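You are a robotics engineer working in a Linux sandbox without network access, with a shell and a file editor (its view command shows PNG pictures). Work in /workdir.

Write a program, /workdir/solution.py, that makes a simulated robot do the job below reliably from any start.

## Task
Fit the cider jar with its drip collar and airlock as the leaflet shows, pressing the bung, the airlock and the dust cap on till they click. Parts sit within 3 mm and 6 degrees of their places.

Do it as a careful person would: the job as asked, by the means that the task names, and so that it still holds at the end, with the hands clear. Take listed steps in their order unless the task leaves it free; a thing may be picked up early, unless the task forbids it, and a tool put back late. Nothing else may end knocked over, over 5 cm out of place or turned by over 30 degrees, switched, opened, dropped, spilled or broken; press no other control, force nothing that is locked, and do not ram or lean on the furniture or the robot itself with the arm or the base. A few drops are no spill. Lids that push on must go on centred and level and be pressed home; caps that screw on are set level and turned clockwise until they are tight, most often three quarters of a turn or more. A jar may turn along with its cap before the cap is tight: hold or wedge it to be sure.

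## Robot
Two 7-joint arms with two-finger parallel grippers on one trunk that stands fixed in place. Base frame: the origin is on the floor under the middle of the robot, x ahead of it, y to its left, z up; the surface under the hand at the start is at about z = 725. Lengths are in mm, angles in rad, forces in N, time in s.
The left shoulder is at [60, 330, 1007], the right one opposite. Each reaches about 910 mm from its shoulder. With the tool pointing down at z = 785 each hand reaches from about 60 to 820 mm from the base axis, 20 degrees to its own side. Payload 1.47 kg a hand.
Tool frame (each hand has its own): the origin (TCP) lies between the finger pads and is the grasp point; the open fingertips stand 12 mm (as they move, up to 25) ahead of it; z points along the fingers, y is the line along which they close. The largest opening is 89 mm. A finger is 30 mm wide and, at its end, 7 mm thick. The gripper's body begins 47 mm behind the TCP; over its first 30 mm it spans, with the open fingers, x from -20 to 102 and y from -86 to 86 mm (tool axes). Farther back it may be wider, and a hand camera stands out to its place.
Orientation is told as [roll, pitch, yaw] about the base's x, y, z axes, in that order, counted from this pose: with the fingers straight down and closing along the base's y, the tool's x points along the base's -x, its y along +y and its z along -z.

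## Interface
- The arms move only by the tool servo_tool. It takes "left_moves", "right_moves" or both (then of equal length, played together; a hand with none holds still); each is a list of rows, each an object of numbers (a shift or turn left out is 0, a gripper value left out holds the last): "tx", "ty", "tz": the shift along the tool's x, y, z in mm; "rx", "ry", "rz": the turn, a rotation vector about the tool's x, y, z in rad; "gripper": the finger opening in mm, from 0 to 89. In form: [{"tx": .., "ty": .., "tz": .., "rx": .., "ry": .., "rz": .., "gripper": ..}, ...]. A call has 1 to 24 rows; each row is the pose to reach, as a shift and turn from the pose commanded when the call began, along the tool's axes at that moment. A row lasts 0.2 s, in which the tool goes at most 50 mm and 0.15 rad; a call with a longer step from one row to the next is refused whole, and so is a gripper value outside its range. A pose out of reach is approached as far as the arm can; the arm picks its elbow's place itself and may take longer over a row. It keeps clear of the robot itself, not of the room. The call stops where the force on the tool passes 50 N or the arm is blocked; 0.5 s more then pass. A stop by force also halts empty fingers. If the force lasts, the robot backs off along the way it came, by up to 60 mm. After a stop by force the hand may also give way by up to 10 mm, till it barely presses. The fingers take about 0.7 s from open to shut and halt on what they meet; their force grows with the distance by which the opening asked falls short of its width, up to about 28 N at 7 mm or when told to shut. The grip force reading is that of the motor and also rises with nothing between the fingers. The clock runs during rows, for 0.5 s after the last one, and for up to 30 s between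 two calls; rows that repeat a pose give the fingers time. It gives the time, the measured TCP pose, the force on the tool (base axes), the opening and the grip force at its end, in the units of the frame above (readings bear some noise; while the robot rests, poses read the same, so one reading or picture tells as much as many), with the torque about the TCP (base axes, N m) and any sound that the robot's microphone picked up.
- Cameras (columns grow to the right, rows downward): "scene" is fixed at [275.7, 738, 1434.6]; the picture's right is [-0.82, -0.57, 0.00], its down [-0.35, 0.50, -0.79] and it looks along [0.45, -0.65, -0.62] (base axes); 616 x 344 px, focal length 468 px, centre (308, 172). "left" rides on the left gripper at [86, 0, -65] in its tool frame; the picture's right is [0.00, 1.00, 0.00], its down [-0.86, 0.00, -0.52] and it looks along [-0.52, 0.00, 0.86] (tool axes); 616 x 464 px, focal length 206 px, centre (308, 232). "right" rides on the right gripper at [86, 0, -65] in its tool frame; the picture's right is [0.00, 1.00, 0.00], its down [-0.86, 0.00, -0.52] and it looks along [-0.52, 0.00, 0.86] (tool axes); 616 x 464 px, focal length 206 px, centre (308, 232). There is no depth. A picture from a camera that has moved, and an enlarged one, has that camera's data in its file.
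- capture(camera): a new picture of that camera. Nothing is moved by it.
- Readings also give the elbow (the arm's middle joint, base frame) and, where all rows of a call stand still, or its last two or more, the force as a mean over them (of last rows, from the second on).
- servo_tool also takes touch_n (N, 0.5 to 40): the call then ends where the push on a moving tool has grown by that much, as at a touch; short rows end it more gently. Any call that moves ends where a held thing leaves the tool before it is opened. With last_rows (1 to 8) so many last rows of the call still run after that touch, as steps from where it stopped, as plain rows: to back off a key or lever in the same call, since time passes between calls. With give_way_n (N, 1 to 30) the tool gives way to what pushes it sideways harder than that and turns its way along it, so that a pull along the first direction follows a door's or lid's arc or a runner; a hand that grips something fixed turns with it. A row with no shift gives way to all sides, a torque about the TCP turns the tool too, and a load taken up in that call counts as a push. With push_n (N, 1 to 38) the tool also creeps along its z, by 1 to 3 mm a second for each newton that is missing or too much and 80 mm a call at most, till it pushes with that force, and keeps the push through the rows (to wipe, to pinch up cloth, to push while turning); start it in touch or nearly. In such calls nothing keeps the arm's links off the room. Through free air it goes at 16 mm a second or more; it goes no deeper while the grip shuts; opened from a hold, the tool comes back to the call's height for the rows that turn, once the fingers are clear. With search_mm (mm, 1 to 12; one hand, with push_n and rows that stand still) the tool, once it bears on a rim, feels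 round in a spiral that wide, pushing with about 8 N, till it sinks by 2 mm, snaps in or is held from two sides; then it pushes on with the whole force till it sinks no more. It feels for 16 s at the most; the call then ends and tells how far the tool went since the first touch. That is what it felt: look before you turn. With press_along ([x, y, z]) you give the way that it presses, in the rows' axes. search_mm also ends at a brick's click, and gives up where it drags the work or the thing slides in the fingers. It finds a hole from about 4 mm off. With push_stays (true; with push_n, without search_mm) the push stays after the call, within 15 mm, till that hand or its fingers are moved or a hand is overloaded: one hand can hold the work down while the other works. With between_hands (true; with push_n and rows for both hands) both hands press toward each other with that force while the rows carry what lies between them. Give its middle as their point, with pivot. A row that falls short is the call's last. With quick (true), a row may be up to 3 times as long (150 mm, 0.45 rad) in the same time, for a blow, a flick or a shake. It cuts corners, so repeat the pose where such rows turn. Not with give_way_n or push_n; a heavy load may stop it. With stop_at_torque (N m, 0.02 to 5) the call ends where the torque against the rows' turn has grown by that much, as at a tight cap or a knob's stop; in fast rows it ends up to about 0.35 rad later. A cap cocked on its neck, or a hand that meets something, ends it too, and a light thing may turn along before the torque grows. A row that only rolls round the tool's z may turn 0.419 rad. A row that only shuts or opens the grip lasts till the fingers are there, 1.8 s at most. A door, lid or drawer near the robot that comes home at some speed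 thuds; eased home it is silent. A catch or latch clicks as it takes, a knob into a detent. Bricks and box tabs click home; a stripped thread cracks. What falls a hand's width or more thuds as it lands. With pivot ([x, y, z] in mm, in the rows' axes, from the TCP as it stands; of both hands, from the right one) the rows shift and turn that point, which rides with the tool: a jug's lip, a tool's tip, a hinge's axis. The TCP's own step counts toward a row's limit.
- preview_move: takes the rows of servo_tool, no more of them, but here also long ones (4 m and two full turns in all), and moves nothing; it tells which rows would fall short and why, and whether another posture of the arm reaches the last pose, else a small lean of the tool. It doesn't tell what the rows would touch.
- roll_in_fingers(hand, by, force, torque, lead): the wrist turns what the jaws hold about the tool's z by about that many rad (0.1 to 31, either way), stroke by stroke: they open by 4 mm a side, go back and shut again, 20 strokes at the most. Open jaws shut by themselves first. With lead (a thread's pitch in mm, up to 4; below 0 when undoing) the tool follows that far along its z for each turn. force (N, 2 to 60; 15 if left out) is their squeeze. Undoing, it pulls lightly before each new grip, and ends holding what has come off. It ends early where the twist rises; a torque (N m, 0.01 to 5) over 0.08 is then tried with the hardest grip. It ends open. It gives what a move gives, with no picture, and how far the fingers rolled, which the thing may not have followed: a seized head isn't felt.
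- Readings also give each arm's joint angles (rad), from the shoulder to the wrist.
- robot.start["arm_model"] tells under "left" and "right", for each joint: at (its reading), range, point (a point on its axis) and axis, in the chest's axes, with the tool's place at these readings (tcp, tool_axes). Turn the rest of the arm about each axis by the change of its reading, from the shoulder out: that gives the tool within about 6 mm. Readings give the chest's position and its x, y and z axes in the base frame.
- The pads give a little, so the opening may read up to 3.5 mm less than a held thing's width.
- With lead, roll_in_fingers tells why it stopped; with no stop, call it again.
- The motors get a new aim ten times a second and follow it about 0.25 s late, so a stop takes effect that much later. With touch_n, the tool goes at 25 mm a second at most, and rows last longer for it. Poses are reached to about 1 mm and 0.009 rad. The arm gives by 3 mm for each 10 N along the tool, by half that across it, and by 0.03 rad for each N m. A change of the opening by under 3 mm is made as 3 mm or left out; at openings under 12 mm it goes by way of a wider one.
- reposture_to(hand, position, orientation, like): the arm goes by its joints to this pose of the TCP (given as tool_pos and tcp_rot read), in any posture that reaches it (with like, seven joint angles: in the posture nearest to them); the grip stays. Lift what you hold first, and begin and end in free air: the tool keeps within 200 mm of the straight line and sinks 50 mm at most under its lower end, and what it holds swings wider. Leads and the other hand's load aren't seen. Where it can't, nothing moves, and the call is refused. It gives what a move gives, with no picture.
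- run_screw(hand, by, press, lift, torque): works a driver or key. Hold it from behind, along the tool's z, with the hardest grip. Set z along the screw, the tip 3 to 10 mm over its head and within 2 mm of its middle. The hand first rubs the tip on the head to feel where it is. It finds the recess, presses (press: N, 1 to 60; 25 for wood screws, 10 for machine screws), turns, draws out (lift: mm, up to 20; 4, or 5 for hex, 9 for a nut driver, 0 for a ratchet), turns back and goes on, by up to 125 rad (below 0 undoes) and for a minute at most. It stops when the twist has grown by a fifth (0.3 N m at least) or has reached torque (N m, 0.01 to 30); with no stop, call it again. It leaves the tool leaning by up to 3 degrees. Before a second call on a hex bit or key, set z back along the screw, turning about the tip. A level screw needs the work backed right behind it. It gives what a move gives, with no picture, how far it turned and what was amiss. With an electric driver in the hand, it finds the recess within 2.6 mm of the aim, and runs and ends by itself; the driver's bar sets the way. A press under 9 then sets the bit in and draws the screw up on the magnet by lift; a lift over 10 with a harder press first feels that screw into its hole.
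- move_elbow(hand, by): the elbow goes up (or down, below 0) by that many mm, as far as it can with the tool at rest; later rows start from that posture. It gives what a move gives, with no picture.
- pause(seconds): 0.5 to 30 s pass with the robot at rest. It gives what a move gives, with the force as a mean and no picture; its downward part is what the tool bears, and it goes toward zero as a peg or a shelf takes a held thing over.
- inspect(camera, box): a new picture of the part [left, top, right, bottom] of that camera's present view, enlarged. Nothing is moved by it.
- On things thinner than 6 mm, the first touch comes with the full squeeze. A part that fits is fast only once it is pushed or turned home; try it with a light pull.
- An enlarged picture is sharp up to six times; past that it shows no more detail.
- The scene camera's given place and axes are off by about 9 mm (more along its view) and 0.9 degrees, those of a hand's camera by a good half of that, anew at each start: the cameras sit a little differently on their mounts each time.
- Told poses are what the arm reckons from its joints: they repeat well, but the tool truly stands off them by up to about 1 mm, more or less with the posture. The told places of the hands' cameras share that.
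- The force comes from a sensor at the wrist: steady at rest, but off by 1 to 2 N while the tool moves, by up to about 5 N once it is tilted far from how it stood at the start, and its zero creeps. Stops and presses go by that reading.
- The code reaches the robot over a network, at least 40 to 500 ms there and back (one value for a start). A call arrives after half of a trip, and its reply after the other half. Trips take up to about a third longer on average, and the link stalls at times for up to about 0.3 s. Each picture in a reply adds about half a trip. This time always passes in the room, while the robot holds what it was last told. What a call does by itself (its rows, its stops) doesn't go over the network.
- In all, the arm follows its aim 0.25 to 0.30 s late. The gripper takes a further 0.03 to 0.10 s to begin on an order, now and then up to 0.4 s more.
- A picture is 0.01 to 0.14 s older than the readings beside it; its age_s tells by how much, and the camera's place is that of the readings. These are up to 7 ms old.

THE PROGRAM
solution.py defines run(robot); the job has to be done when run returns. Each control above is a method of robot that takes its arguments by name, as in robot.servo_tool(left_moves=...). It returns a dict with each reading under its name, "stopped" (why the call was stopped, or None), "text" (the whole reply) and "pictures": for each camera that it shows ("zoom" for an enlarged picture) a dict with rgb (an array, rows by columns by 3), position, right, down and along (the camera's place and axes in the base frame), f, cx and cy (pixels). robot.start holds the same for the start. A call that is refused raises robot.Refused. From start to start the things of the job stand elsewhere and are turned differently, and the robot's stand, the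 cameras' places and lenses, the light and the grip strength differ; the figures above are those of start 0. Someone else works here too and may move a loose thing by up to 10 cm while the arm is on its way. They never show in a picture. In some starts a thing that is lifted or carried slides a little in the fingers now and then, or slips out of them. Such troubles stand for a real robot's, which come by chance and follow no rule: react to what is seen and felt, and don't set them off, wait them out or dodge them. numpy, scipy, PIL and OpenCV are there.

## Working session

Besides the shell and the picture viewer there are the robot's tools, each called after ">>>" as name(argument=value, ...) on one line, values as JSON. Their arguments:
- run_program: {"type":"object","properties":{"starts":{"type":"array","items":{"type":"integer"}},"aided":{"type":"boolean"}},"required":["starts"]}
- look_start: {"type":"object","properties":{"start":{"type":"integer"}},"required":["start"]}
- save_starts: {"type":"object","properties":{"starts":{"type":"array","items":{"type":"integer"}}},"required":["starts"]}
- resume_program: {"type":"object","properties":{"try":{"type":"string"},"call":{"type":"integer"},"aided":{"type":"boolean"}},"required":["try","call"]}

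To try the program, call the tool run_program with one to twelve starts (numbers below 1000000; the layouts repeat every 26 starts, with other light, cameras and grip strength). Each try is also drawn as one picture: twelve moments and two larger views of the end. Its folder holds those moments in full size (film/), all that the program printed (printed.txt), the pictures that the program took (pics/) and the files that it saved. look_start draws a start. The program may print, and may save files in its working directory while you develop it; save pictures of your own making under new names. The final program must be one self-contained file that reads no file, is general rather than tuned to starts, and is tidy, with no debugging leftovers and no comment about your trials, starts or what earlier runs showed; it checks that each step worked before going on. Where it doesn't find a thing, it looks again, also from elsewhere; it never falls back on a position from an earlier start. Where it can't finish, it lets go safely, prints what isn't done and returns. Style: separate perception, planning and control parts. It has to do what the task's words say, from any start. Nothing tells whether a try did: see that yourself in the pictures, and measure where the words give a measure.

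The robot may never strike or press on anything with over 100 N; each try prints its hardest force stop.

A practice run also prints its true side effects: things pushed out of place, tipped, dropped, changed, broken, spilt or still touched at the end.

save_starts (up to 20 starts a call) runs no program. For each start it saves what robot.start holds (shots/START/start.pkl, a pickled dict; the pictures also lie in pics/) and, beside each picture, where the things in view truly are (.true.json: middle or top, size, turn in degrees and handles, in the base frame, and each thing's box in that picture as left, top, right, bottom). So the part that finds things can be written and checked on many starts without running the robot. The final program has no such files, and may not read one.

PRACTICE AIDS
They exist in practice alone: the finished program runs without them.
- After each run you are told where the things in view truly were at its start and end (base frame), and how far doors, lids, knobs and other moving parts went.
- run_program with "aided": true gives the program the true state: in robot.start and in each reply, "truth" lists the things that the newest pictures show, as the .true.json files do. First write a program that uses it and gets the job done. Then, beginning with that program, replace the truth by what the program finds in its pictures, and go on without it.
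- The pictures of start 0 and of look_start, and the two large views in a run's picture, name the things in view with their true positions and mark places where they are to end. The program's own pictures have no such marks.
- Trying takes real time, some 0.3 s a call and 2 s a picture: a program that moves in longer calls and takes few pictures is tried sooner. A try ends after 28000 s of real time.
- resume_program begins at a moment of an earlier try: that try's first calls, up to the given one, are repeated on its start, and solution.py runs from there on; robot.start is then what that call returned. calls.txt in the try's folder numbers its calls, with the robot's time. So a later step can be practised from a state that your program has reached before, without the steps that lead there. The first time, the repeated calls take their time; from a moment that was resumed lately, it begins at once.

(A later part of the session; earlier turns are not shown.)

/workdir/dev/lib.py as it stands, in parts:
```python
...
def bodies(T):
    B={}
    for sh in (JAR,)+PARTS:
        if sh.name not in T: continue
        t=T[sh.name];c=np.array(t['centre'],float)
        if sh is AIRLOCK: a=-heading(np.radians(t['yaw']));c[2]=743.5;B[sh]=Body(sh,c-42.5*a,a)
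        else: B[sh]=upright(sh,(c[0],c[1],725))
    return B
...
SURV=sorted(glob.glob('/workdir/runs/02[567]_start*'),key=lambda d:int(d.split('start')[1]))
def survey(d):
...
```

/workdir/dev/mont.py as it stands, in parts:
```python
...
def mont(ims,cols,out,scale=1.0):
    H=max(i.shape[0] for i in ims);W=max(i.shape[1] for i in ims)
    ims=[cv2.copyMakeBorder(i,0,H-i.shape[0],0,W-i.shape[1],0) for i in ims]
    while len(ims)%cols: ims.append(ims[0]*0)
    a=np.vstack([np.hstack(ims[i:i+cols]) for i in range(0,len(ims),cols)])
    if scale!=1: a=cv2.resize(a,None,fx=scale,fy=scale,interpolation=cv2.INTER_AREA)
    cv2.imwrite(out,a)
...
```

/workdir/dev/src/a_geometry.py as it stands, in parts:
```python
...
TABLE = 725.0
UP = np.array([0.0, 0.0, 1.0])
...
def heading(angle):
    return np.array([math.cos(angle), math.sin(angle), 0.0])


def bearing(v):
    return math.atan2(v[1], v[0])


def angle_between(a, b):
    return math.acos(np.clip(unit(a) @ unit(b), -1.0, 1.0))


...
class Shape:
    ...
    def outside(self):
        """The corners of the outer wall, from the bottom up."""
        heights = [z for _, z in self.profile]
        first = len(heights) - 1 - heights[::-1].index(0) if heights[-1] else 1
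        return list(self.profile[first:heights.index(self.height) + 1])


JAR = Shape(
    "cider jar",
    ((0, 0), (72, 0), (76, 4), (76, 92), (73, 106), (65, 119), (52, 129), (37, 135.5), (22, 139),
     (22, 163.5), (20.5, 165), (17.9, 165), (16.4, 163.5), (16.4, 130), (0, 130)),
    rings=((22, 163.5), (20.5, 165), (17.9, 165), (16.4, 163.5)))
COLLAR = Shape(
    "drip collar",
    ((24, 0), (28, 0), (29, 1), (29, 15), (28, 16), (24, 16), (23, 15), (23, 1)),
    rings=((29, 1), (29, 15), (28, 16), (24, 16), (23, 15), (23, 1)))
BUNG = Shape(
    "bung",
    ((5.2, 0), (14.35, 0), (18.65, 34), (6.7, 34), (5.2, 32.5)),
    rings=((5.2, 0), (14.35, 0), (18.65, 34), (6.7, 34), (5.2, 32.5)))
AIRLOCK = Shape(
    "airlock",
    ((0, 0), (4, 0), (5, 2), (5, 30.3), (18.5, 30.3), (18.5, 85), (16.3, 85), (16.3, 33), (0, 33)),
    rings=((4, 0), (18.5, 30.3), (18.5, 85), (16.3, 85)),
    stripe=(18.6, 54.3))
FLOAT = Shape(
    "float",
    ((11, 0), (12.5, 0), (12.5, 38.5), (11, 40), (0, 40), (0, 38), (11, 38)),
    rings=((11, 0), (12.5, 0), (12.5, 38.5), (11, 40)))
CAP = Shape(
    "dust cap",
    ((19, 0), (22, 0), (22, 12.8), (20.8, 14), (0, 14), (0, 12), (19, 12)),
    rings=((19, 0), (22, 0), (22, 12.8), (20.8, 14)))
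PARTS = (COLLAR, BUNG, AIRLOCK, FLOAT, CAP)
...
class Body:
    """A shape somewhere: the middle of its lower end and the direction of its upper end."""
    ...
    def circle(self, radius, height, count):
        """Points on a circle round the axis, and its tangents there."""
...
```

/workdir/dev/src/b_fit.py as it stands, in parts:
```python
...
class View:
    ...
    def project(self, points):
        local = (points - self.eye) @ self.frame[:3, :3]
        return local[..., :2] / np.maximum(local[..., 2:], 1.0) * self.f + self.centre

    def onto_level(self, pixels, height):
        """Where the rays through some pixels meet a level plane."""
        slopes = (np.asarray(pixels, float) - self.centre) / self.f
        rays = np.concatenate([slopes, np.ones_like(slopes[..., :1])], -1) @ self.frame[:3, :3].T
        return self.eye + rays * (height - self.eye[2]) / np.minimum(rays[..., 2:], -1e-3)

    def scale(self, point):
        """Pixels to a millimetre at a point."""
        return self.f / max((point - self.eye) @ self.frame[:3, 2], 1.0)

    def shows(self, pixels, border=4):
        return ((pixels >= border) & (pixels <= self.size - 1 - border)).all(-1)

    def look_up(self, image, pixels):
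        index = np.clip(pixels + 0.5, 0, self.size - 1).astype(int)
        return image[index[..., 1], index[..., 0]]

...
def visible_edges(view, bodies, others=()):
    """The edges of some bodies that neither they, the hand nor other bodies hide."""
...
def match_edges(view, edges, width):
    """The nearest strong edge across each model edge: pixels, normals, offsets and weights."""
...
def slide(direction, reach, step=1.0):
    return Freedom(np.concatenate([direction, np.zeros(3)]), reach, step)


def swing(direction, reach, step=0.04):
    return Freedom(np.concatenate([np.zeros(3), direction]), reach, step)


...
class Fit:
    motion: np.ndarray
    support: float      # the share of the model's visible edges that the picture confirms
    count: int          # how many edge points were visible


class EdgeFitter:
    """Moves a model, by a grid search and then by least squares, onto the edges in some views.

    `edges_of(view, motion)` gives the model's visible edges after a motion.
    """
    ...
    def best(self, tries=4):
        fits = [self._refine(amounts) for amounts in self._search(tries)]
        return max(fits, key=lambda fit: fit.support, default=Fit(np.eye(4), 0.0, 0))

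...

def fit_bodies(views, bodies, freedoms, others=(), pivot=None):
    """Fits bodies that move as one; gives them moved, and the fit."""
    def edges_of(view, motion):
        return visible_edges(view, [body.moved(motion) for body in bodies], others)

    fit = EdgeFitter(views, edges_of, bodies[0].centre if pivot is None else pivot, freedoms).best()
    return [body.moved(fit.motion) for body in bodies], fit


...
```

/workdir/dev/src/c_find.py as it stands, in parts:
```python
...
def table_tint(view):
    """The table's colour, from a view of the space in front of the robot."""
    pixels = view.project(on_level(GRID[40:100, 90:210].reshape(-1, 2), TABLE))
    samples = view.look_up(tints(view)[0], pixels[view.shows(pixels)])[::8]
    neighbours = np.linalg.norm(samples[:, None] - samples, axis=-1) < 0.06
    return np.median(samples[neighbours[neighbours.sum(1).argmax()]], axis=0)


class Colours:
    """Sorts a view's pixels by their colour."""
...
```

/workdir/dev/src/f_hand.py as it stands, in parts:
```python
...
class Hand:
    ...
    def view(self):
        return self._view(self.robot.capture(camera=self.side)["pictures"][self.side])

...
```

View /workdir/dev/a.png

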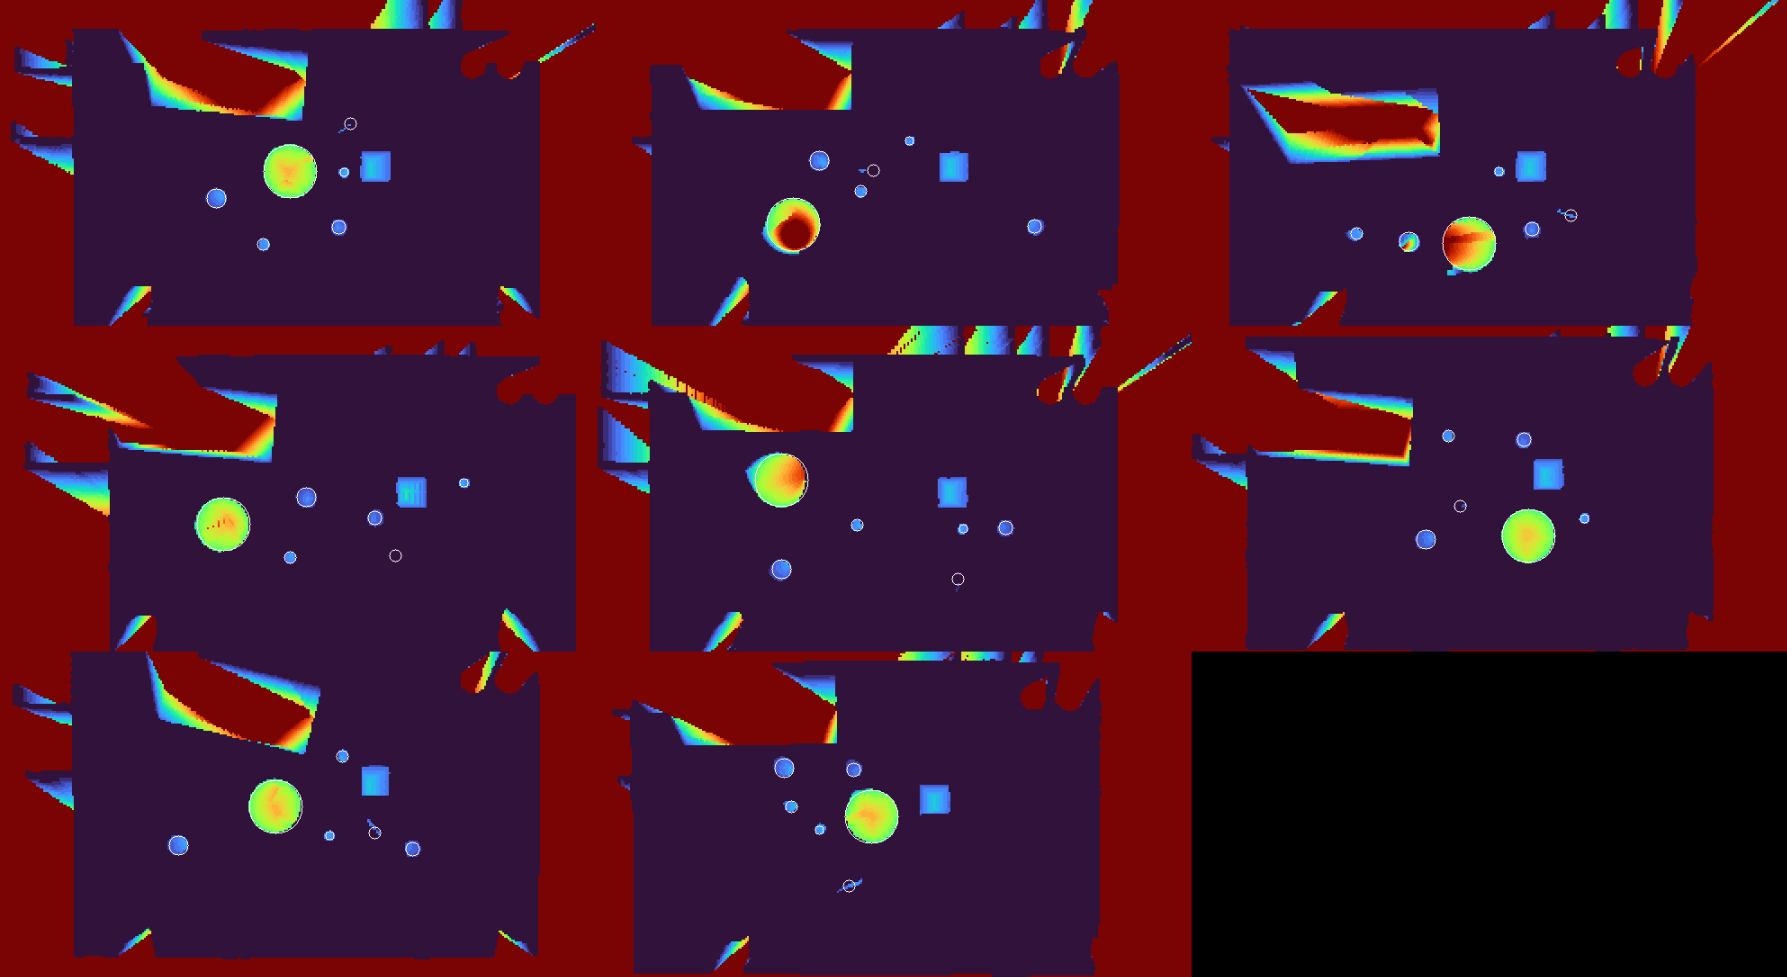

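```bash
cd /workdir; cat > dev/q.py <<'E'
exec(open('/workdir/dev/lib.py').read())
ims=[]
for i in (0,6,13,14,19,20,7,21):
    s,V,T,cal,L=survey(SURV[i]);W=[v for v in V if v['kind']=='wide']
    tint={v['side']:table_tint(v['v']) for v in W if v['k']==0}
    for n in ('airlock','drip collar'):
        v=[v for v in V if v['kind']==n][0];C=Colours(v['v'],tint[v['side']]);im=np.zeros_like(C.view.rgb);im[C.table]=(90,40,0)
        for sh,c in zip((JAR,)+PARTS,[(0,80,140),(0,255,0),(0,128,255),(255,255,255),(0,255,255),(0,0,255)]): im[C.of(sh)]=c
        ims+=[C.view.rgb[:,:,::-1].copy(),im]
    v=W[2];C=Colours(v['v'],tint[v['side']]);print(s,np.percentile(C.light[C.table],[.1,1,5,50,95,99,99.9]),np.percentile(C.saturation[C.table],[50,95,99]))
mont(ims,8,'dev/a.png',.36)
E
python3 dev/q.py
```

```text
0 [-0.69 -0.41 -0.1   0.01  0.06  0.11  0.21] [0.03 0.06 0.11]
32 [-0.7  -0.33 -0.09  0.01  0.07  0.09  0.17] [0.02 0.05 0.1 ]
39 [-0.69 -0.36 -0.09  0.01  0.08  0.13  0.19] [0.03 0.05 0.09]
40 [-0.66 -0.4  -0.11  0.01  0.1   0.16  0.22] [0.03 0.06 0.1 ]
45 [-0.65 -0.35 -0.11  0.01  0.06  0.09  0.14] [0.02 0.05 0.1 ]
46 [-0.74 -0.47 -0.1   0.01  0.08  0.12  0.2 ] [0.02 0.05 0.11]
33 [-0.68 -0.32 -0.08  0.01  0.06  0.09  0.13] [0.02 0.04 0.09]
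47 [-0.72 -0.51 -0.12  0.01  0.08  0.13  0.19] [0.03 0.06 0.11]
```

View /workdir/dev/a.png

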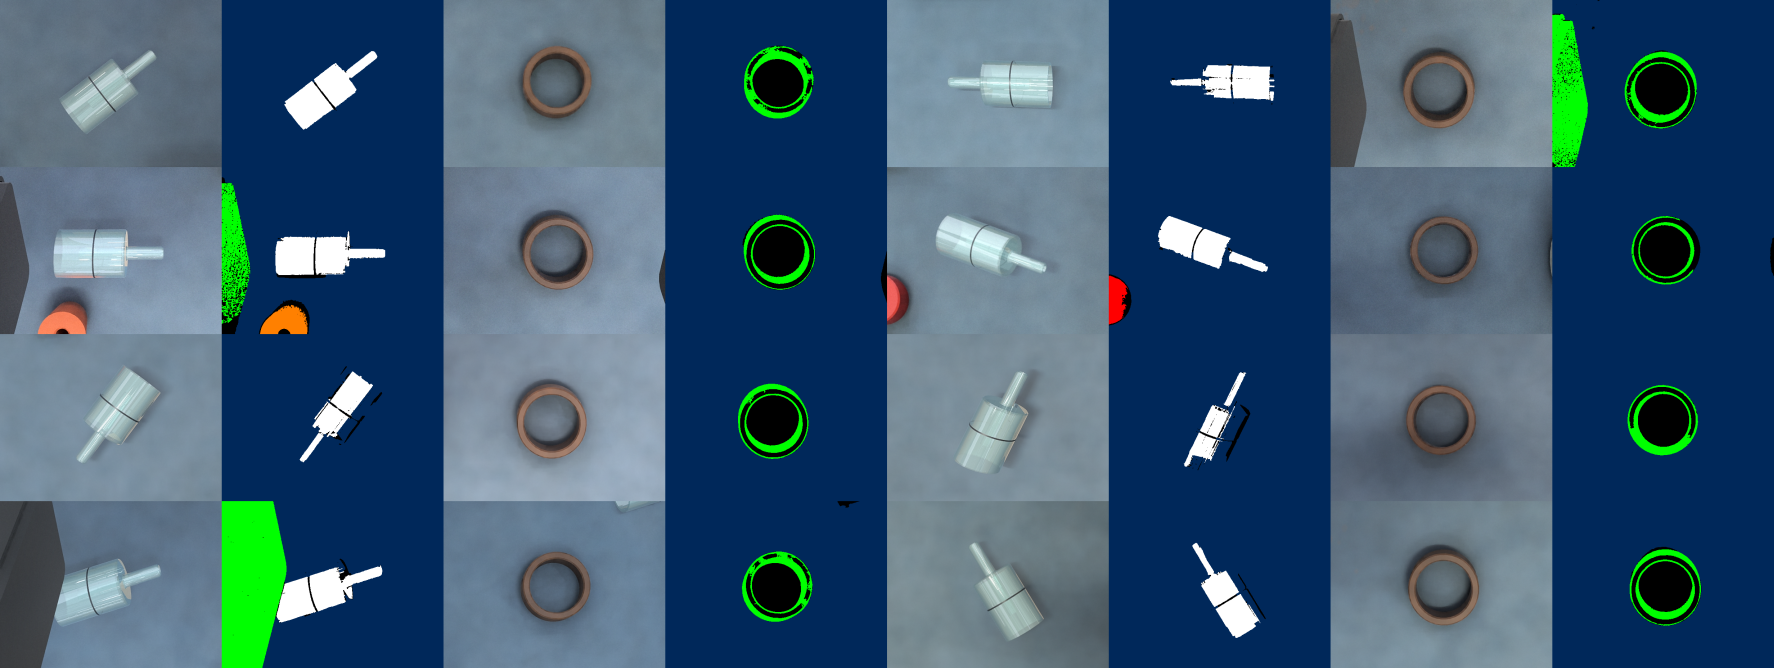

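```bash
cd /workdir; cat > dev/src/c_find.py <<'E'
# ======================================================================================
# Perception: finding the things on the table
# ======================================================================================

COLOURS = {     # ranges of hue (degrees), saturation and lightness, all counted from the table's
    JAR: ((40, 58), (0.55, 1.4), (-0.9, 0.7)),
    COLLAR: ((10, 46), (0.14, 0.80), (-2.0, -0.2)),
    BUNG: ((22, 42), (0.80, 2.0), (-0.9, 0.7)),
    AIRLOCK: ((-180, 180), (0.0, 0.32), (0.18, 1.1)),
    FLOAT: ((62, 90), (0.70, 2.5), (-0.8, 0.8)),
    CAP: ((-8, 21), (0.70, 2.0), (-1.0, 0.6)),
}
CELL = 5.0
GRID = np.stack(np.meshgrid(np.arange(250, 1151, CELL), np.arange(-750, 901, CELL),
                            indexing="ij"), -1)
TALLEST = 1005.0


def on_level(points, height):
    return np.concatenate([points, np.full_like(points[..., :1], height)], -1)


def in_grid(image, points):
    """The values of a map of the table under some points."""
    index = np.clip((points[..., :2] - GRID[0, 0]) / CELL + 0.5, 0, np.subtract(image.shape, 1))
    return image[index[..., 0].astype(int), index[..., 1].astype(int)]


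def disc(radius):
    size = 2 * int(radius / CELL + 0.5) + 1
    return cv2.getStructuringElement(cv2.MORPH_ELLIPSE, (size, size))


def tints(view):
    """Red over green and green over blue, as logarithms, and the lightness."""
    logs = np.log(cv2.GaussianBlur(view.rgb.astype(np.float32), (0, 0), 0.7) + 4)
    return -np.diff(logs), logs.mean(-1)


def table_tint(view):
    """The table's colour, from a view of the space in front of the robot."""
    pixels = view.project(on_level(GRID[40:100, 90:210].reshape(-1, 2), TABLE))
    samples = view.look_up(tints(view)[0], pixels[view.shows(pixels)])[::8]
    neighbours = np.linalg.norm(samples[:, None] - samples, axis=-1) < 0.06
    return np.median(samples[neighbours[neighbours.sum(1).argmax()]], axis=0)


class Colours:
    """Sorts the pixels of a view from above by their colour."""

    def __init__(self, view, table):
        self.view = view
        self.scale = view.scale(view.onto_level(view.centre, TABLE))
        tint, light = tints(view)
        red, green = np.moveaxis(tint - table, -1, 0)
        self.hue, self.saturation = np.degrees(np.arctan2(green, red)), np.hypot(red, green)
        plain = (self.saturation < 0.12).astype(np.float32)
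        small = [cv2.GaussianBlur(cv2.resize(image, None, fx=1 / 8, fy=1 / 8,
                                             interpolation=cv2.INTER_AREA), (0, 0), 7 * self.scale)
                 for image in (plain * light, plain)]
        self.light = light - cv2.resize(small[0] / (small[1] + 1e-9), tuple(view.size))
        table = (self.saturation < 0.14) & (self.light < 0.18) & (self.light > -0.75)
        table = cv2.morphologyEx(table.astype(np.uint8), cv2.MORPH_OPEN, np.ones((5, 5)))
        self.table = self._patches(table, 2500, np.inf)

    def _patches(self, mask, least, most):
        """A mask's connected patches within a range of areas, in square mm of the table."""
        _, labels, stats, _ = cv2.connectedComponentsWithStats(mask.astype(np.uint8))
        areas = stats[:, cv2.CC_STAT_AREA] / self.scale ** 2
        return ((areas > least) & (areas < most))[labels] & (labels > 0)

    def of(self, shape):
        """The pixels that have a thing's colour, in patches of about its size."""
        mask = np.all([(low <= values) & (values <= high) for values, (low, high)
                       in zip((self.hue, self.saturation, self.light), COLOURS[shape])], axis=0)
        if shape in (COLLAR, AIRLOCK):
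            mask &= cv2.dilate(self.saturation, np.ones((7, 7))) < 0.85
        area = shape.radius * (math.pi * shape.radius + shape.height)
        return self._patches(mask, 0.04 * area, (8 if shape is JAR else 2.2) * area)

    def mapped(self, mask, points):
        """A mask's values where some points fall in the picture."""
        pixels = self.view.project(points)
        return self.view.look_up(mask, pixels) & self.view.shows(pixels, 2)


class Survey:
    """What several views from above tell: where the table is bare, how high anything that
    covers it can be, and where the things of the job may be."""

    def __init__(self, sortings):
        self.sortings = sortings
        bare = np.any([colours.mapped(colours.table, on_level(GRID, TABLE))
                       for colours in sortings], axis=0)
        wide = cv2.morphologyEx(bare.astype(np.uint8), cv2.MORPH_OPEN, disc(45)).astype(bool)
        self.low, self.high = GRID[wide].min(0), GRID[wide].max(0)
        self.bare = bare & self._over_table(GRID)
        self.heights = np.where(self.bare, TABLE, TALLEST)
        for height in np.arange(TABLE + 10, TALLEST, 10):
            unknown = self.heights == TALLEST
            self.heights[unknown] = np.where(self._seen_through(GRID[unknown], height), height, TALLEST)

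    def _over_table(self, points):
        return ((points[..., :2] >= self.low) & (points[..., :2] <= self.high)).all(-1)

    def _seen_through(self, places, height):
        points = on_level(places, height)
        return np.any([colours.mapped(colours.table, points) & self._over_table(
            colours.view.onto_level(colours.view.project(points), TABLE))
            for colours in self.sortings], axis=0)

    def places_of(self, shape):
        """The likeliest places of a thing, the best first: of its colour, with table round it."""
        height, radius = (120.0, 50.0) if shape is JAR else (12.0, shape.radius)
        points = on_level(GRID, TABLE + height)
        votes = sum(1.0 * colours.mapped(colours.of(shape), points) for colours in self.sortings)
        if shape is not AIRLOCK:
            votes *= np.where(self.heights >= TABLE + height, 1.0, 0.3)
        votes *= np.where(self.heights < TABLE + height + 130, 1.0, 0.3) * self._over_table(GRID)
        inner, rim = disc(radius), disc(radius + 40) - np.pad(disc(radius + 25), 3)
        scores = (cv2.filter2D(votes, -1, inner / inner.sum())
                  * (0.05 + cv2.filter2D(1.0 * self.bare, -1, rim / rim.sum())) ** 2)
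        places = []
        while len(places) < 3 and scores.max() > 0.05:
            place = GRID[np.unravel_index(scores.argmax(), scores.shape)]
            places.append((np.append(place, TABLE + height), scores.max()))
            scores[np.linalg.norm(GRID - place, axis=-1) < 1.5 * shape.radius + 25] = 0
        return places


def lying(shape, place, azimuth):
    """A part on its side, its middle over a place and its upper end toward an azimuth."""
    (r0, z0), (r1, z1) = max(zip(shape.outside, shape.outside[1:]), key=lambda w: w[1][1] - w[0][1])
    slope = math.atan2(r1 - r0, z1 - z0)
    axis = math.cos(slope) * heading(azimuth) + math.sin(slope) * UP
    level = TABLE + r0 * math.cos(slope) + (shape.height / 2 - z0) * math.sin(slope)
    return Body(shape, np.append(place[:2], level) - shape.height / 2 * axis, axis)


def standing(shape, place, way=1):
    """A part on the table: right way up for `way` 1, upside down for -1."""
    return Body(shape, np.append(place[:2], TABLE + (way < 0) * shape.height), way * UP)


def refit_resting(view, body, others, reach, twist=0.12, tries=4):
    """Fits a part that rests on the table, searching `reach` mm round where it was."""
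    step = max(1.0, reach / 9)
    freedoms = [slide(axis, reach, step) for axis in np.eye(3)[:2]] + [slide(UP, 2.0, 3.0)]
    if abs(body.axis[2]) < 0.7:
        freedoms.append(swing(UP, twist, 0.11))
    (body,), fit = fit_bodies([view], [body], freedoms, others, tries=tries)
    return body, fit


def recognise(view, shape, place, others):
    """The resting pose near a place that best explains a close view, and its fit."""
    if shape is JAR:
        return refit_resting(view, standing(JAR, place), others, 22.0)
    guesses = [standing(shape, place, way) for way in ((1,) if shape is COLLAR else (1, -1))]
    for azimuth in np.arange(12) * math.pi / 6:
        guesses.append(lying(shape, place - 14 * (shape is AIRLOCK) * heading(azimuth), azimuth))
    fits = [refit_resting(view, guess, others, 15.0, 0.3, 2) for guess in guesses]
    return sorted(fits, key=lambda pair: -pair[1].count * (pair[1].support - 0.45))

E
python3 - <<'E'
p='/workdir/dev/src/b_fit.py';s=open(p).read()
s=s.replace("def fit_bodies(views, bodies, freedoms, others=(), pivot=None):","def fit_bodies(views, bodies, freedoms, others=(), tries=4):")
s=s.replace("fit = EdgeFitter(views, edges_of, bodies[0].centre if pivot is None else pivot, freedoms).best()","fit = EdgeFitter(views, edges_of, bodies[0].centre, freedoms).best(tries)")
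open(p,'w').write(s)
E
cat > dev/t9.py <<'E'
exec(open('/workdir/dev/lib.py').read())
import time
for d in SURV[int(sys.argv[1])::2]:
    s,V,T,cal,L=survey(d);W=[v for v in V if v['kind']=='wide'];t=time.time();B=bodies(T)
    tint={v['side']:table_tint(v['v']) for v in W if v['k']==0}
    S=Survey([Colours(v['v'],tint[v['side']]) for v in W]);out=[]
    for sh in (JAR,)+PARTS:
        P=S.places_of(sh);c=B[sh].centre;k=np.argmin([np.linalg.norm(p[:2]-c[:2]) for p,q in P]);v=[v for v in V if v['kind']==sh.name][0]['v']
        r=recognise(v,sh,P[k][0],[] if sh is JAR else [B[JAR]])
        if sh is JAR: r=[r]
        b,f=r[0];alt=[g for a,g in r if a.axis@b.axis<.8]
        out.append('%d %3.1f %3.0f %.2f %3.0f/%3.0f'%(k,np.linalg.norm((b.centre-c)[:2]),np.degrees(angle_between(b.axis,B[sh].axis)),f.support,f.count*(f.support-.45),alt[0].count*(alt[0].support-.45) if alt else 0))
    print('%2d'%s,' | '.join(out),S.low,S.high,round(time.time()-t))
E
export OMP_NUM_THREADS=1; python3 dev/t9.py 0 > /tmp/o0 & python3 dev/t9.py 1 > /tmp/o1; wait; sort -n /tmp/o0 /tmp/o1
```

```text
 0 0 2.6   0 0.32 -34/  0 | 0 1.2   0 0.82 148/-26 | 0 1.6   0 0.87  70/ -3 | 0 0.4   0 0.81  81/ 20 | 0 0.9   0 0.94  75/ 66 | 0 0.9   0 0.90  81/-13 [ 250. -595.] [1075.  705.] 7
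 1 0 3.2   0 0.00  -0/  0 | 0 2.6   0 0.71 102/-38 | 0 0.8   0 0.88  73/-20 | 0 2.3   1 0.72  81/  0 | 0 2.1   0 0.87  64/ 48 | 0 0.8   0 0.81  64/ 30 [ 250. -500.] [1125.  800.] 9
28 0 3.7   0 0.40 -14/  0 | 0 3.2   0 0.61  63/-38 | 0 3.4   0 0.83  61/ -8 | 0 3.2   1 0.59  37/-22 | 0 4.2   0 0.89  66/ 58 | 0 4.0   0 0.70  44/ 26 [ 250. -495.] [1130.  805.] 9
29 0 1.1   0 0.82  99/  0 | 0 2.3   0 0.86 161/-35 | 0 2.7   0 0.92  78/-15 | 0 2.2   2 0.45   1/-28 | 0 3.1   0 0.84  60/ 56 | 0 2.9   0 0.86  74/ 29 [ 300. -465.] [1150.  850.] 7
30 0 1.4   0 0.79  48/  0 | 0 1.5   0 0.87 168/-17 | 0 1.0   0 0.89  71/-22 | 0 1.4   0 0.79 101/  9 | 0 0.8   0 0.89  67/ 50 | 0 1.0   0 0.94  88/ 30 [ 250. -595.] [1075.  700.] 10
31 0 2.3   0 0.88  46/  0 | 0 3.5   0 0.71  35/  2 | 0 3.3   0 0.89  71/-19 | 0 3.6   1 0.50  13/  2 | 0 3.0   0 0.81  55/ 46 | 0 3.1   0 0.88  78/ 31 [ 250. -460.] [1075.  850.] 8
32 0 2.4   0 0.38 -20/  0 | 0 3.0   0 0.88 170/-23 | 0 1.4   0 0.85  66/ -8 | 0 1.1   1 0.61  46/-28 | 0 0.4   0 0.95  76/ 58 | 0 0.5   0 0.92  62/  7 [ 250. -645.] [1125.  650.] 9
33 0 2.0   0 0.86  94/  0 | 0 0.4   0 0.93 190/-24 | 0 0.4   0 0.90  74/-15 | 0 0.9   0 0.81  80/ 13 | 0 1.0   0 0.88  65/ 56 | 0 1.6   0 0.74  50/ 15 [ 250. -545.] [1125.  750.] 7
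34 0 1.4   0 0.84 105/  0 | 0 1.0   0 0.73 111/-37 | 0 1.4   0 0.94  59/-19 | 0 2.6   0 0.67  65/ -7 | 0 1.6   0 0.94  73/ 66 | 0 2.1   0 0.84  69/-13 [ 295. -455.] [1150.  850.] 9
35 0 0.6   0 0.86 112/  0 | 0 0.6   0 0.83 150/-31 | 0 0.8   0 0.86  49/-29 | 0 1.0   0 0.71  67/  2 | 0 1.0   0 0.90  68/ 58 | 0 1.7   0 0.86  74/ 29 [ 250. -545.] [1125.  750.] 7
36 0 0.1   0 0.76  40/  0 | 0 0.7   0 0.77 127/-39 | 0 1.6   0 0.89  72/-13 | 0 1.2   0 0.74  75/-20 | 0 2.0   0 0.89  66/ 55 | 0 0.5   0 0.90  80/ 27 [ 250. -460.] [1075.  845.] 9
37 0 0.6   0 0.84 106/  0 | 0 0.4   0 0.87 166/-25 | 0 1.1   0 0.95  82/-12 | 0 3.4   0 0.76  78/ 26 | 0 3.0   0 0.91  71/ 54 | 0 2.1   0 0.84  70/ 30 [ 250. -600.] [1125.  700.] 7
38 0 0.5   0 0.84 105/  0 | 0 0.8   0 0.91 181/-11 | 0 1.0   0 0.86  69/  7 | 0 1.0   0 0.77  83/ 25 | 0 0.9   0 0.94  74/ 71 | 0 1.4   0 0.86  73/ 30 [ 250. -460.] [1125.  850.] 9
39 0 0.8   0 0.85 107/  0 | 0 0.8   0 0.90 179/-13 | 0 0.7   0 0.91  76/ -1 | 1 23.7   0 0.31 -33/-37 | 0 0.7   0 0.91  69/ 68 | 0 1.2   0 0.82  65/ 14 [ 250. -550.] [1075.  750.] 8
40 0 6.9   0 0.34 -28/  0 | 0 0.8   0 0.92 187/-30 | 0 0.8   0 0.93  77/-14 | 0 1.0   2 0.48   8/-10 | 0 1.0   0 0.93  73/ 64 | 0 2.1   0 0.90  81/ 27 [ 250. -500.] [1075.  795.] 10
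41 0 6.1   0 0.44  -2/  0 | 0 0.5   0 0.88 171/-18 | 0 0.1   0 0.90  55/-29 | 0 1.4   1 0.57  30/-12 | 0 0.3   0 0.85  62/ 51 | 0 0.4   0 0.84  69/ 28 [ 250. -595.] [1125.  705.] 9
42 0 0.8   0 0.90 116/  0 | 0 2.1   0 0.86 161/-27 | 0 2.2   0 0.92  72/-23 | 0 3.8   2 0.61  47/  5 | 0 2.3   0 0.93  72/ 60 | 0 2.4   0 0.86  74/ 28 [ 300. -595.] [1150.  705.] 10
43 0 6.3   0 0.00  -0/  0 | 0 1.4   0 0.82 147/-37 | 0 1.4   0 0.90  74/-10 | 0 1.1   1 0.82  83/ 25 | 0 0.7   0 0.95  74/ 72 | 0 1.7   0 0.83  69/ 31 [ 250. -550.] [1125.  750.] 10
44 0 1.9   0 0.83 101/  0 | 0 1.2   0 0.92 185/-12 | 0 1.6   0 0.89  73/-16 | 0 4.1   1 0.48   8/ -0 | 0 3.9   0 0.85  60/ 57 | 0 3.6   0 0.82  67/ 27 [ 250. -595.] [1080.  700.] 10
45 0 0.9   0 0.39 -17/  0 | 0 1.1   0 0.90 181/ -9 | 0 0.6   0 0.88  73/-13 | 0 0.9   0 0.65  59/-23 | 0 1.8   0 0.92  71/ 64 | 0 1.8   0 0.92  85/ 30 [ 250. -695.] [1075.  600.] 10
46 0 5.2   0 0.34 -29/  0 | 0 1.7   0 0.89 174/-38 | 0 1.5   0 0.89  74/ -7 | 0 24.7 179 0.33 -35/-60 | 0 0.6   0 0.90  69/ 53 | 0 1.5   0 0.87  76/ 30 [ 250. -545.] [1075.  755.] 10
47 0 2.2   0 0.00  -0/  0 | 0 1.1   0 0.89 176/-24 | 0 1.3   0 0.93  80/ -6 | 1 0.3   0 0.62  39/  3 | 0 0.5   0 0.95  75/ 71 | 0 0.6   0 0.87  75/-14 [ 250. -645.] [1075.  655.] 8
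48 0 0.4   0 0.85 109/  0 | 0 0.5   0 0.85 160/-21 | 0 0.5   0 0.88  71/-17 | 0 0.4   0 0.69  71/ 12 | 0 0.6   0 0.93  72/ 67 | 0 1.1   0 0.94  88/-12 [ 250. -545.] [1075.  755.] 10
49 0 1.3   0 0.81  96/  0 | 0 0.4   0 0.68  22/  7 | 0 0.8   0 0.91  57/-28 | 0 0.4   1 0.56  29/-26 | 0 1.8   0 0.90  69/ 54 | 0 1.6   0 0.94  65/  8 [ 250. -495.] [1075.  805.] 10
50 0 4.8   0 0.40 -15/  0 | 0 1.7   0 0.75 117/-40 | 0 1.8   0 0.89  74/-20 | 0 1.2   1 0.53  20/ -0 | 0 1.2   0 0.86  62/ 56 | 0 2.0   0 0.89  77/ 25 [ 250. -545.] [1125.  750.] 10
51 0 0.5   0 0.85 107/  0 | 0 1.2   0 0.84 154/-33 | 0 0.6   0 0.89  74/-15 | 0 1.0   0 0.77  95/  2 | 0 1.3   0 0.89  64/ 63 | 0 4.8   0 0.95  88/ 27 [ 250. -545.] [1080.  750.] 9
```

```bash
cd /workdir; cat >> dev/lib.py <<'E'
def overlay(v,bs,others=()):
    im=v.rgb[:,:,::-1].copy();e=visible_edges(v,bs,others)
    if len(e.points):
        px,n,o,f=match_edges(v,e,2.5)
        for u,oo,ff in zip(px,o,f): cv2.circle(im,tuple(np.round(u).astype(int)),1,(0,255,0) if abs(oo)<1 and ff>.6 else (0,255,255) if ff>.6 else (0,0,255),-1)
    return im
E
cat > dev/q.py <<'E'
exec(open('/workdir/dev/lib.py').read())
ims=[]
for st,sh in ((0,JAR),(1,JAR),(40,JAR),(41,JAR),(39,AIRLOCK),(46,AIRLOCK),(29,AIRLOCK),(44,AIRLOCK)):
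    s,V,T,cal,L=survey([d for d in SURV if d.endswith('start%d'%st)][0]);W=[v for v in V if v['kind']=='wide'];B=bodies(T)
    tint={v['side']:table_tint(v['v']) for v in W if v['k']==0}
    S=Survey([Colours(v['v'],tint[v['side']]) for v in W]);P=S.places_of(sh);v=[v for v in V if v['kind']==sh.name][0]['v'];print(st,B[sh].centre,P)
    b,f=refit_resting(v,B[sh],[],6);print(f.support,f.count*(f.support-.45),b.centre)
    ims.append(overlay(v,[b]))
mont(ims,4,'dev/a.png',.75)
E
python3 dev/q.py
```

```text
0 [676.   97.  807.5] [(array([675., 100., 845.]), np.float64(3.04732545045045)), (array([ 700., -110.,  845.]), np.float64(0.22515044341216217)), (array([835., 105., 845.]), np.float64(0.13564529373123133))]
0.806606239833622 95.92707851524432 [675.76  96.28 807.35]
1 [644.  212.  807.5] [(array([645., 215., 845.]), np.float64(2.284046253284534)), (array([585., 720., 845.]), np.float64(0.29974662162162147)), (array([750., -20., 845.]), np.float64(0.25724999999999987))]
0.0 -0.0 [644.  212.  807.5]
40 [476.  131.  807.5] [(array([475., 130., 845.]), np.float64(1.239638363949887)), (array([590., 740., 845.]), np.float64(0.2387723113738739)), (array([700., -75., 845.]), np.float64(0.21611402027027019))]
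0.8628374686252795 111.0532790602002 [476.07 131.14 807.81]
41 [729.  155.  807.5] [(array([730., 155., 845.]), np.float64(3.1125868935341594)), (array([ 750., -140.,  845.]), np.float64(0.3019459459459461)), (array([690., -10., 845.]), np.float64(0.20240467518299546))]
0.9142981805880364 60.82306165703276 [728.68 154.69 807.97]
39 [679.  130.  743.5] [(array([680., 160., 737.]), np.float64(3.4549984428526916)), (array([680., 105., 737.]), np.float64(1.6180547823886635)), (array([625., 445., 737.]), np.float64(0.6266527172220488))]
0.7775116600854357 82.86045000161523 [678.13 130.36 744.85]
46 [ 449.  -104.   743.5] [(array([ 455., -115.,  737.]), np.float64(1.6440789473684205)), (array([415., -80., 737.]), np.float64(0.947763157894737)), (array([ 970., -380.,  737.]), np.float64(0.2529467212317035))]
0.6401878838920091 48.30772250857031 [ 447.56 -103.    742.19]
29 [782.  265.  743.5] [(array([760., 265., 737.]), np.float64(5.327896391311112)), (array([815., 265., 737.]), np.float64(2.043264559327311)), (array([1080., -265.,  737.]), np.float64(0.3182088815789473))]
0.5854697565003555 33.32556009908745 [783.26 263.8  744.27]
44 [ 495.  -191.   743.5] [(array([ 510., -195.,  737.]), np.float64(4.351973684210523)), (array([ 455., -195.,  737.]), np.float64(1.1079969246340708)), (array([695.,  35., 737.]), np.float64(0.2788505333229524))]
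0.6214493586549475 42.176542229117096 [ 498.68 -190.69  743.24]
```

View /workdir/dev/a.png

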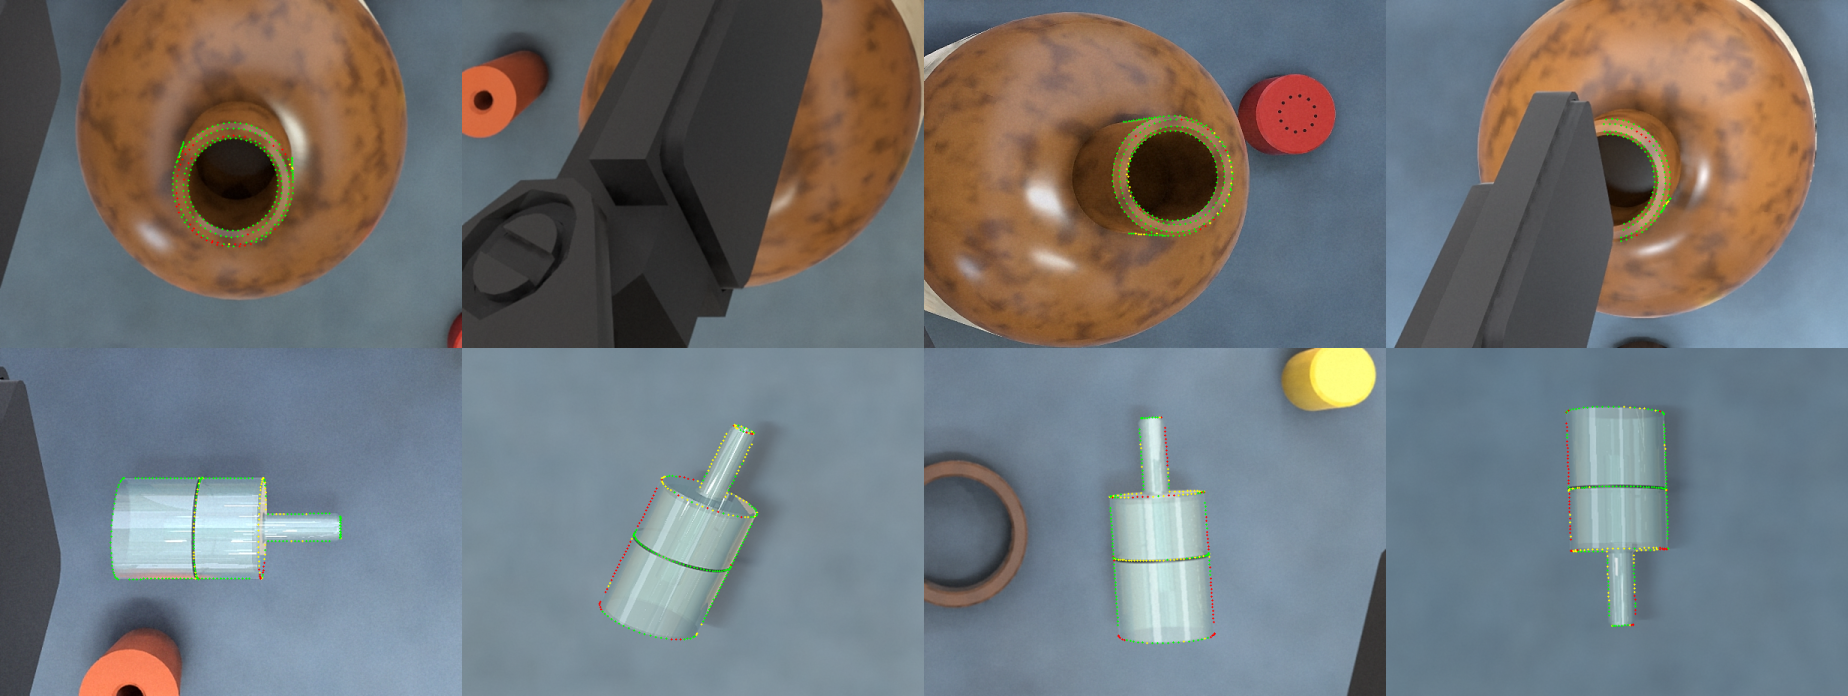

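```bash
cd /workdir; ls -ld --time-style=full-iso runs/026_start28 runs/026_start39 runs/027_start51 | cut -c30-; python3 - <<'E'
p='/workdir/dev/src/c_find.py';s=open(p).read()
a=s.index('def refit_resting')
s=s[:a]+'''def refit_resting(view, body, others, reach, twist=0.12, tries=4):
    """Fits a part that rests on the table, searching `reach` mm round where it was."""
    step = max(1.0, reach / 9)
    if abs(body.axis[2]) > 0.7:
        freedoms = [slide(axis, reach, step) for axis in np.eye(3)[:2]]
    else:
        along = heading(bearing(body.axis))
        freedoms = [slide(np.cross(UP, along), reach, step), swing(UP, twist, 0.06 * step),
                    slide(along, reach * max(1.0, body.shape.height / 50), step)]
    (body,), fit = fit_bodies([view], [body], freedoms + [slide(UP, 2.0, 3.0)], others, tries)
    return body, fit


def recognise(view, shape, place, others):
    """The resting pose near a place that best explains a close view, and its fit."""
    if shape is JAR:
        guesses = [standing(JAR, place + (x, y, 0)) for x in (-10, 0, 10) for y in (-10, 0, 10)]
    else:
        guesses = [standing(shape, place, way) for way in ((1,) if shape is COLLAR else (1, -1))]
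        for azimuth in np.arange(12) * math.pi / 6:
            guesses.append(lying(shape, place - 16 * (shape is AIRLOCK) * heading(azimuth), azimuth))
    fits = [refit_resting(view, guess, others, 7.0 if shape is JAR else 15.0, 0.3, 2)
            for guess in guesses]
    fits.sort(key=lambda pair: -pair[1].evidence)
    return sorted((refit_resting(view, body, others, 3.0) for body, _ in fits[:3]),
                  key=lambda pair: -pair[1].evidence)

'''
s=s.replace("if shape is JAR:\n        guesses","if shape is JAR:\n        guesses")
open(p,'w').write(s)
p='/workdir/dev/src/b_fit.py';s=open(p).read()
s=s.replace('''    count: int          # how many edge points were visible
''','''    count: int          # how many edge points were visible

    @property
    def evidence(self):
        """Above zero where more edges speak for the model than against it."""
        return self.count * (self.support - 0.45)
''')
open(p,'w').write(s)
E
sed -i '/if sh is JAR: r=\[r\]/d; s/,S.low,S.high,round/,round/' dev/t9.py
export OMP_NUM_THREADS=1; python3 dev/t9.py 0 > /tmp/o0 & python3 dev/t9.py 1 > /tmp/o1; wait; sort -n /tmp/o0 /tmp/o1 | cut -d'|' -f1,4,6
```

```text
 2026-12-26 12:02:23.538341838 +0000 runs/026_start28
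 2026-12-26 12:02:51.610340578 +0000 runs/026_start39
 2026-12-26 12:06:19.982331220 +0000 runs/027_start51
 0 0 0.8   0 0.81  98/  0 | 0 0.3   0 0.81  80/ 19 | 0 0.9   0 0.90  82/ 25 11
 1 0 11.4   0 0.00  -0/  0 | 0 2.3   1 0.72  80/ -1 | 0 0.8   0 0.81  64/ 30 10
28 0 1.8   0 0.81  97/  0 | 0 3.0   0 0.57  30/-22 | 0 3.9   0 0.73  50/ 26 9
29 0 1.1   0 0.82  99/  0 | 0 1.7   1 0.57  30/ 19 | 0 2.9   0 0.86  74/ 30 10
30 0 1.4   0 0.80  49/  0 | 0 1.3   0 0.79 102/ 11 | 0 1.0   0 0.95  89/ 30 8
31 0 2.0   0 0.89  47/  0 | 0 3.0   0 0.60  37/-23 | 0 3.0   0 0.88  76/ 30 8
32 0 1.0   0 0.89 117/  0 | 0 0.7   1 0.61  47/-14 | 0 0.5   0 0.93  63/  9 9
33 0 2.0   0 0.87  96/  0 | 0 0.9   0 0.81  82/ 14 | 0 1.6   0 0.73  50/ 16 8
34 0 1.3   0 0.84 106/  0 | 0 2.8   0 0.69  71/ -6 | 0 2.1   0 0.83  66/ 14 7
35 0 0.6   0 0.87 112/  0 | 0 1.1   0 0.72  68/  2 | 0 1.6   0 0.87  75/ 29 7
36 0 0.5   0 0.77  42/  0 | 0 1.3   0 0.74  74/  1 | 0 0.4   0 0.90  81/ 29 8
37 0 0.7   0 0.85 107/  0 | 0 3.3   0 0.76  79/ 27 | 0 2.1   0 0.85  72/ 29 10
38 0 0.5   0 0.84 105/  0 | 0 1.0   0 0.77  82/ 24 | 0 1.4   0 0.86  73/ 31 8
39 0 1.6   0 0.41 -10/  0 | 1 1.9 180 0.35 -31/-32 | 0 1.2   0 0.84  67/ 15 7
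40 0 0.2   0 0.86 110/  0 | 0 0.9   0 0.64  48/ -7 | 0 2.0   0 0.89  80/ 26 10
41 0 0.4   0 0.92  61/  0 | 0 1.4   1 0.57  31/-11 | 0 0.4   0 0.82  66/ 28 7
42 0 0.8   0 0.91 117/  0 | 0 3.1   0 0.77  93/  4 | 0 2.3   0 0.86  74/ 28 10
43 0 17.9   0 0.00  -0/  0 | 0 1.1   1 0.83  85/ 26 | 0 1.6   0 0.84  71/ 32 7
44 0 1.9   0 0.83 101/  0 | 0 3.9   1 0.62  43/ -0 | 0 3.5   0 0.81  64/ 27 10
45 0 1.5   0 0.95 135/  0 | 0 0.7   0 0.68  70/-30 | 0 1.8   0 0.92  85/ 30 8
46 0 1.2   0 0.85 108/  0 | 0 5.9   7 0.35 -25/-29 | 0 1.5   0 0.88  77/ 30 7
47 0 12.0   0 0.00  -0/  0 | 1 0.4   0 0.66  46/  1 | 0 0.6   0 0.87  75/ 28 7
48 0 0.5   0 0.86 111/  0 | 0 0.3   0 0.73  84/ 12 | 0 1.1   0 0.93  86/ 27 7
49 0 1.3   0 0.80  94/  0 | 0 0.7   0 0.60  39/-26 | 0 1.6   0 0.94  64/  8 7
50 0 1.1   0 0.88 115/  0 | 0 1.6   1 0.60  38/ -1 | 0 2.0   0 0.88  76/ 26 11
51 0 0.5   0 0.84 105/  0 | 0 1.0   0 0.77  94/-34 | 0 4.8   0 0.95  88/ -1 7
```

```bash
cd /workdir; cat > dev/q.py <<'E'
exec(open('/workdir/dev/lib.py').read())
for st,sh,pl in ((39,AIRLOCK,(680,160,737)),(46,AIRLOCK,(455,-115,737)),(39,JAR,None)):
    s,V,T,cal,L=survey([d for d in SURV if d.endswith('start%d'%st)][0]);B=bodies(T);v=[v for v in V if v['kind']==sh.name][0]['v']
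    if sh is JAR: cv2.imwrite('dev/a.png',overlay(v,[B[JAR]]));break
    print(B[sh].centre,np.degrees(bearing(B[sh].axis)))
    az=round(bearing(B[sh].axis)/(np.pi/6))*np.pi/6;g=lying(sh,np.array(pl)-16*heading(az),az);print(g.centre)
    for tries in (1,2,4,8):
        b,f=refit_resting(v,g,[],15,.3,tries);print(tries,b.centre,np.degrees(bearing(b.axis)).round(1),f.support)
E
python3 dev/q.py
```

```text
[679.  130.  743.5] 90.00000000000001
[680.  144.  743.5]
1 [678.13 130.36 744.85] 89.7 0.7798719024143762
2 [678.13 130.36 744.85] 89.7 0.7798719024143762
4 [678.13 130.36 744.85] 89.7 0.7798719024143762
8 [678.13 130.36 744.85] 89.7 0.7798719024143762
[ 449.  -104.   743.5] 154.0
[ 468.86 -123.    743.5 ]
1 [ 445.64 -111.46  743.28] 156.1 0.25384432011280694
2 [ 445.64 -111.46  743.28] 156.1 0.25384432011280694
4 [ 445.64 -111.46  743.28] 156.1 0.25384432011280694
8 [ 451.07 -104.8   742.43] 154.0 0.2832469233748703
```

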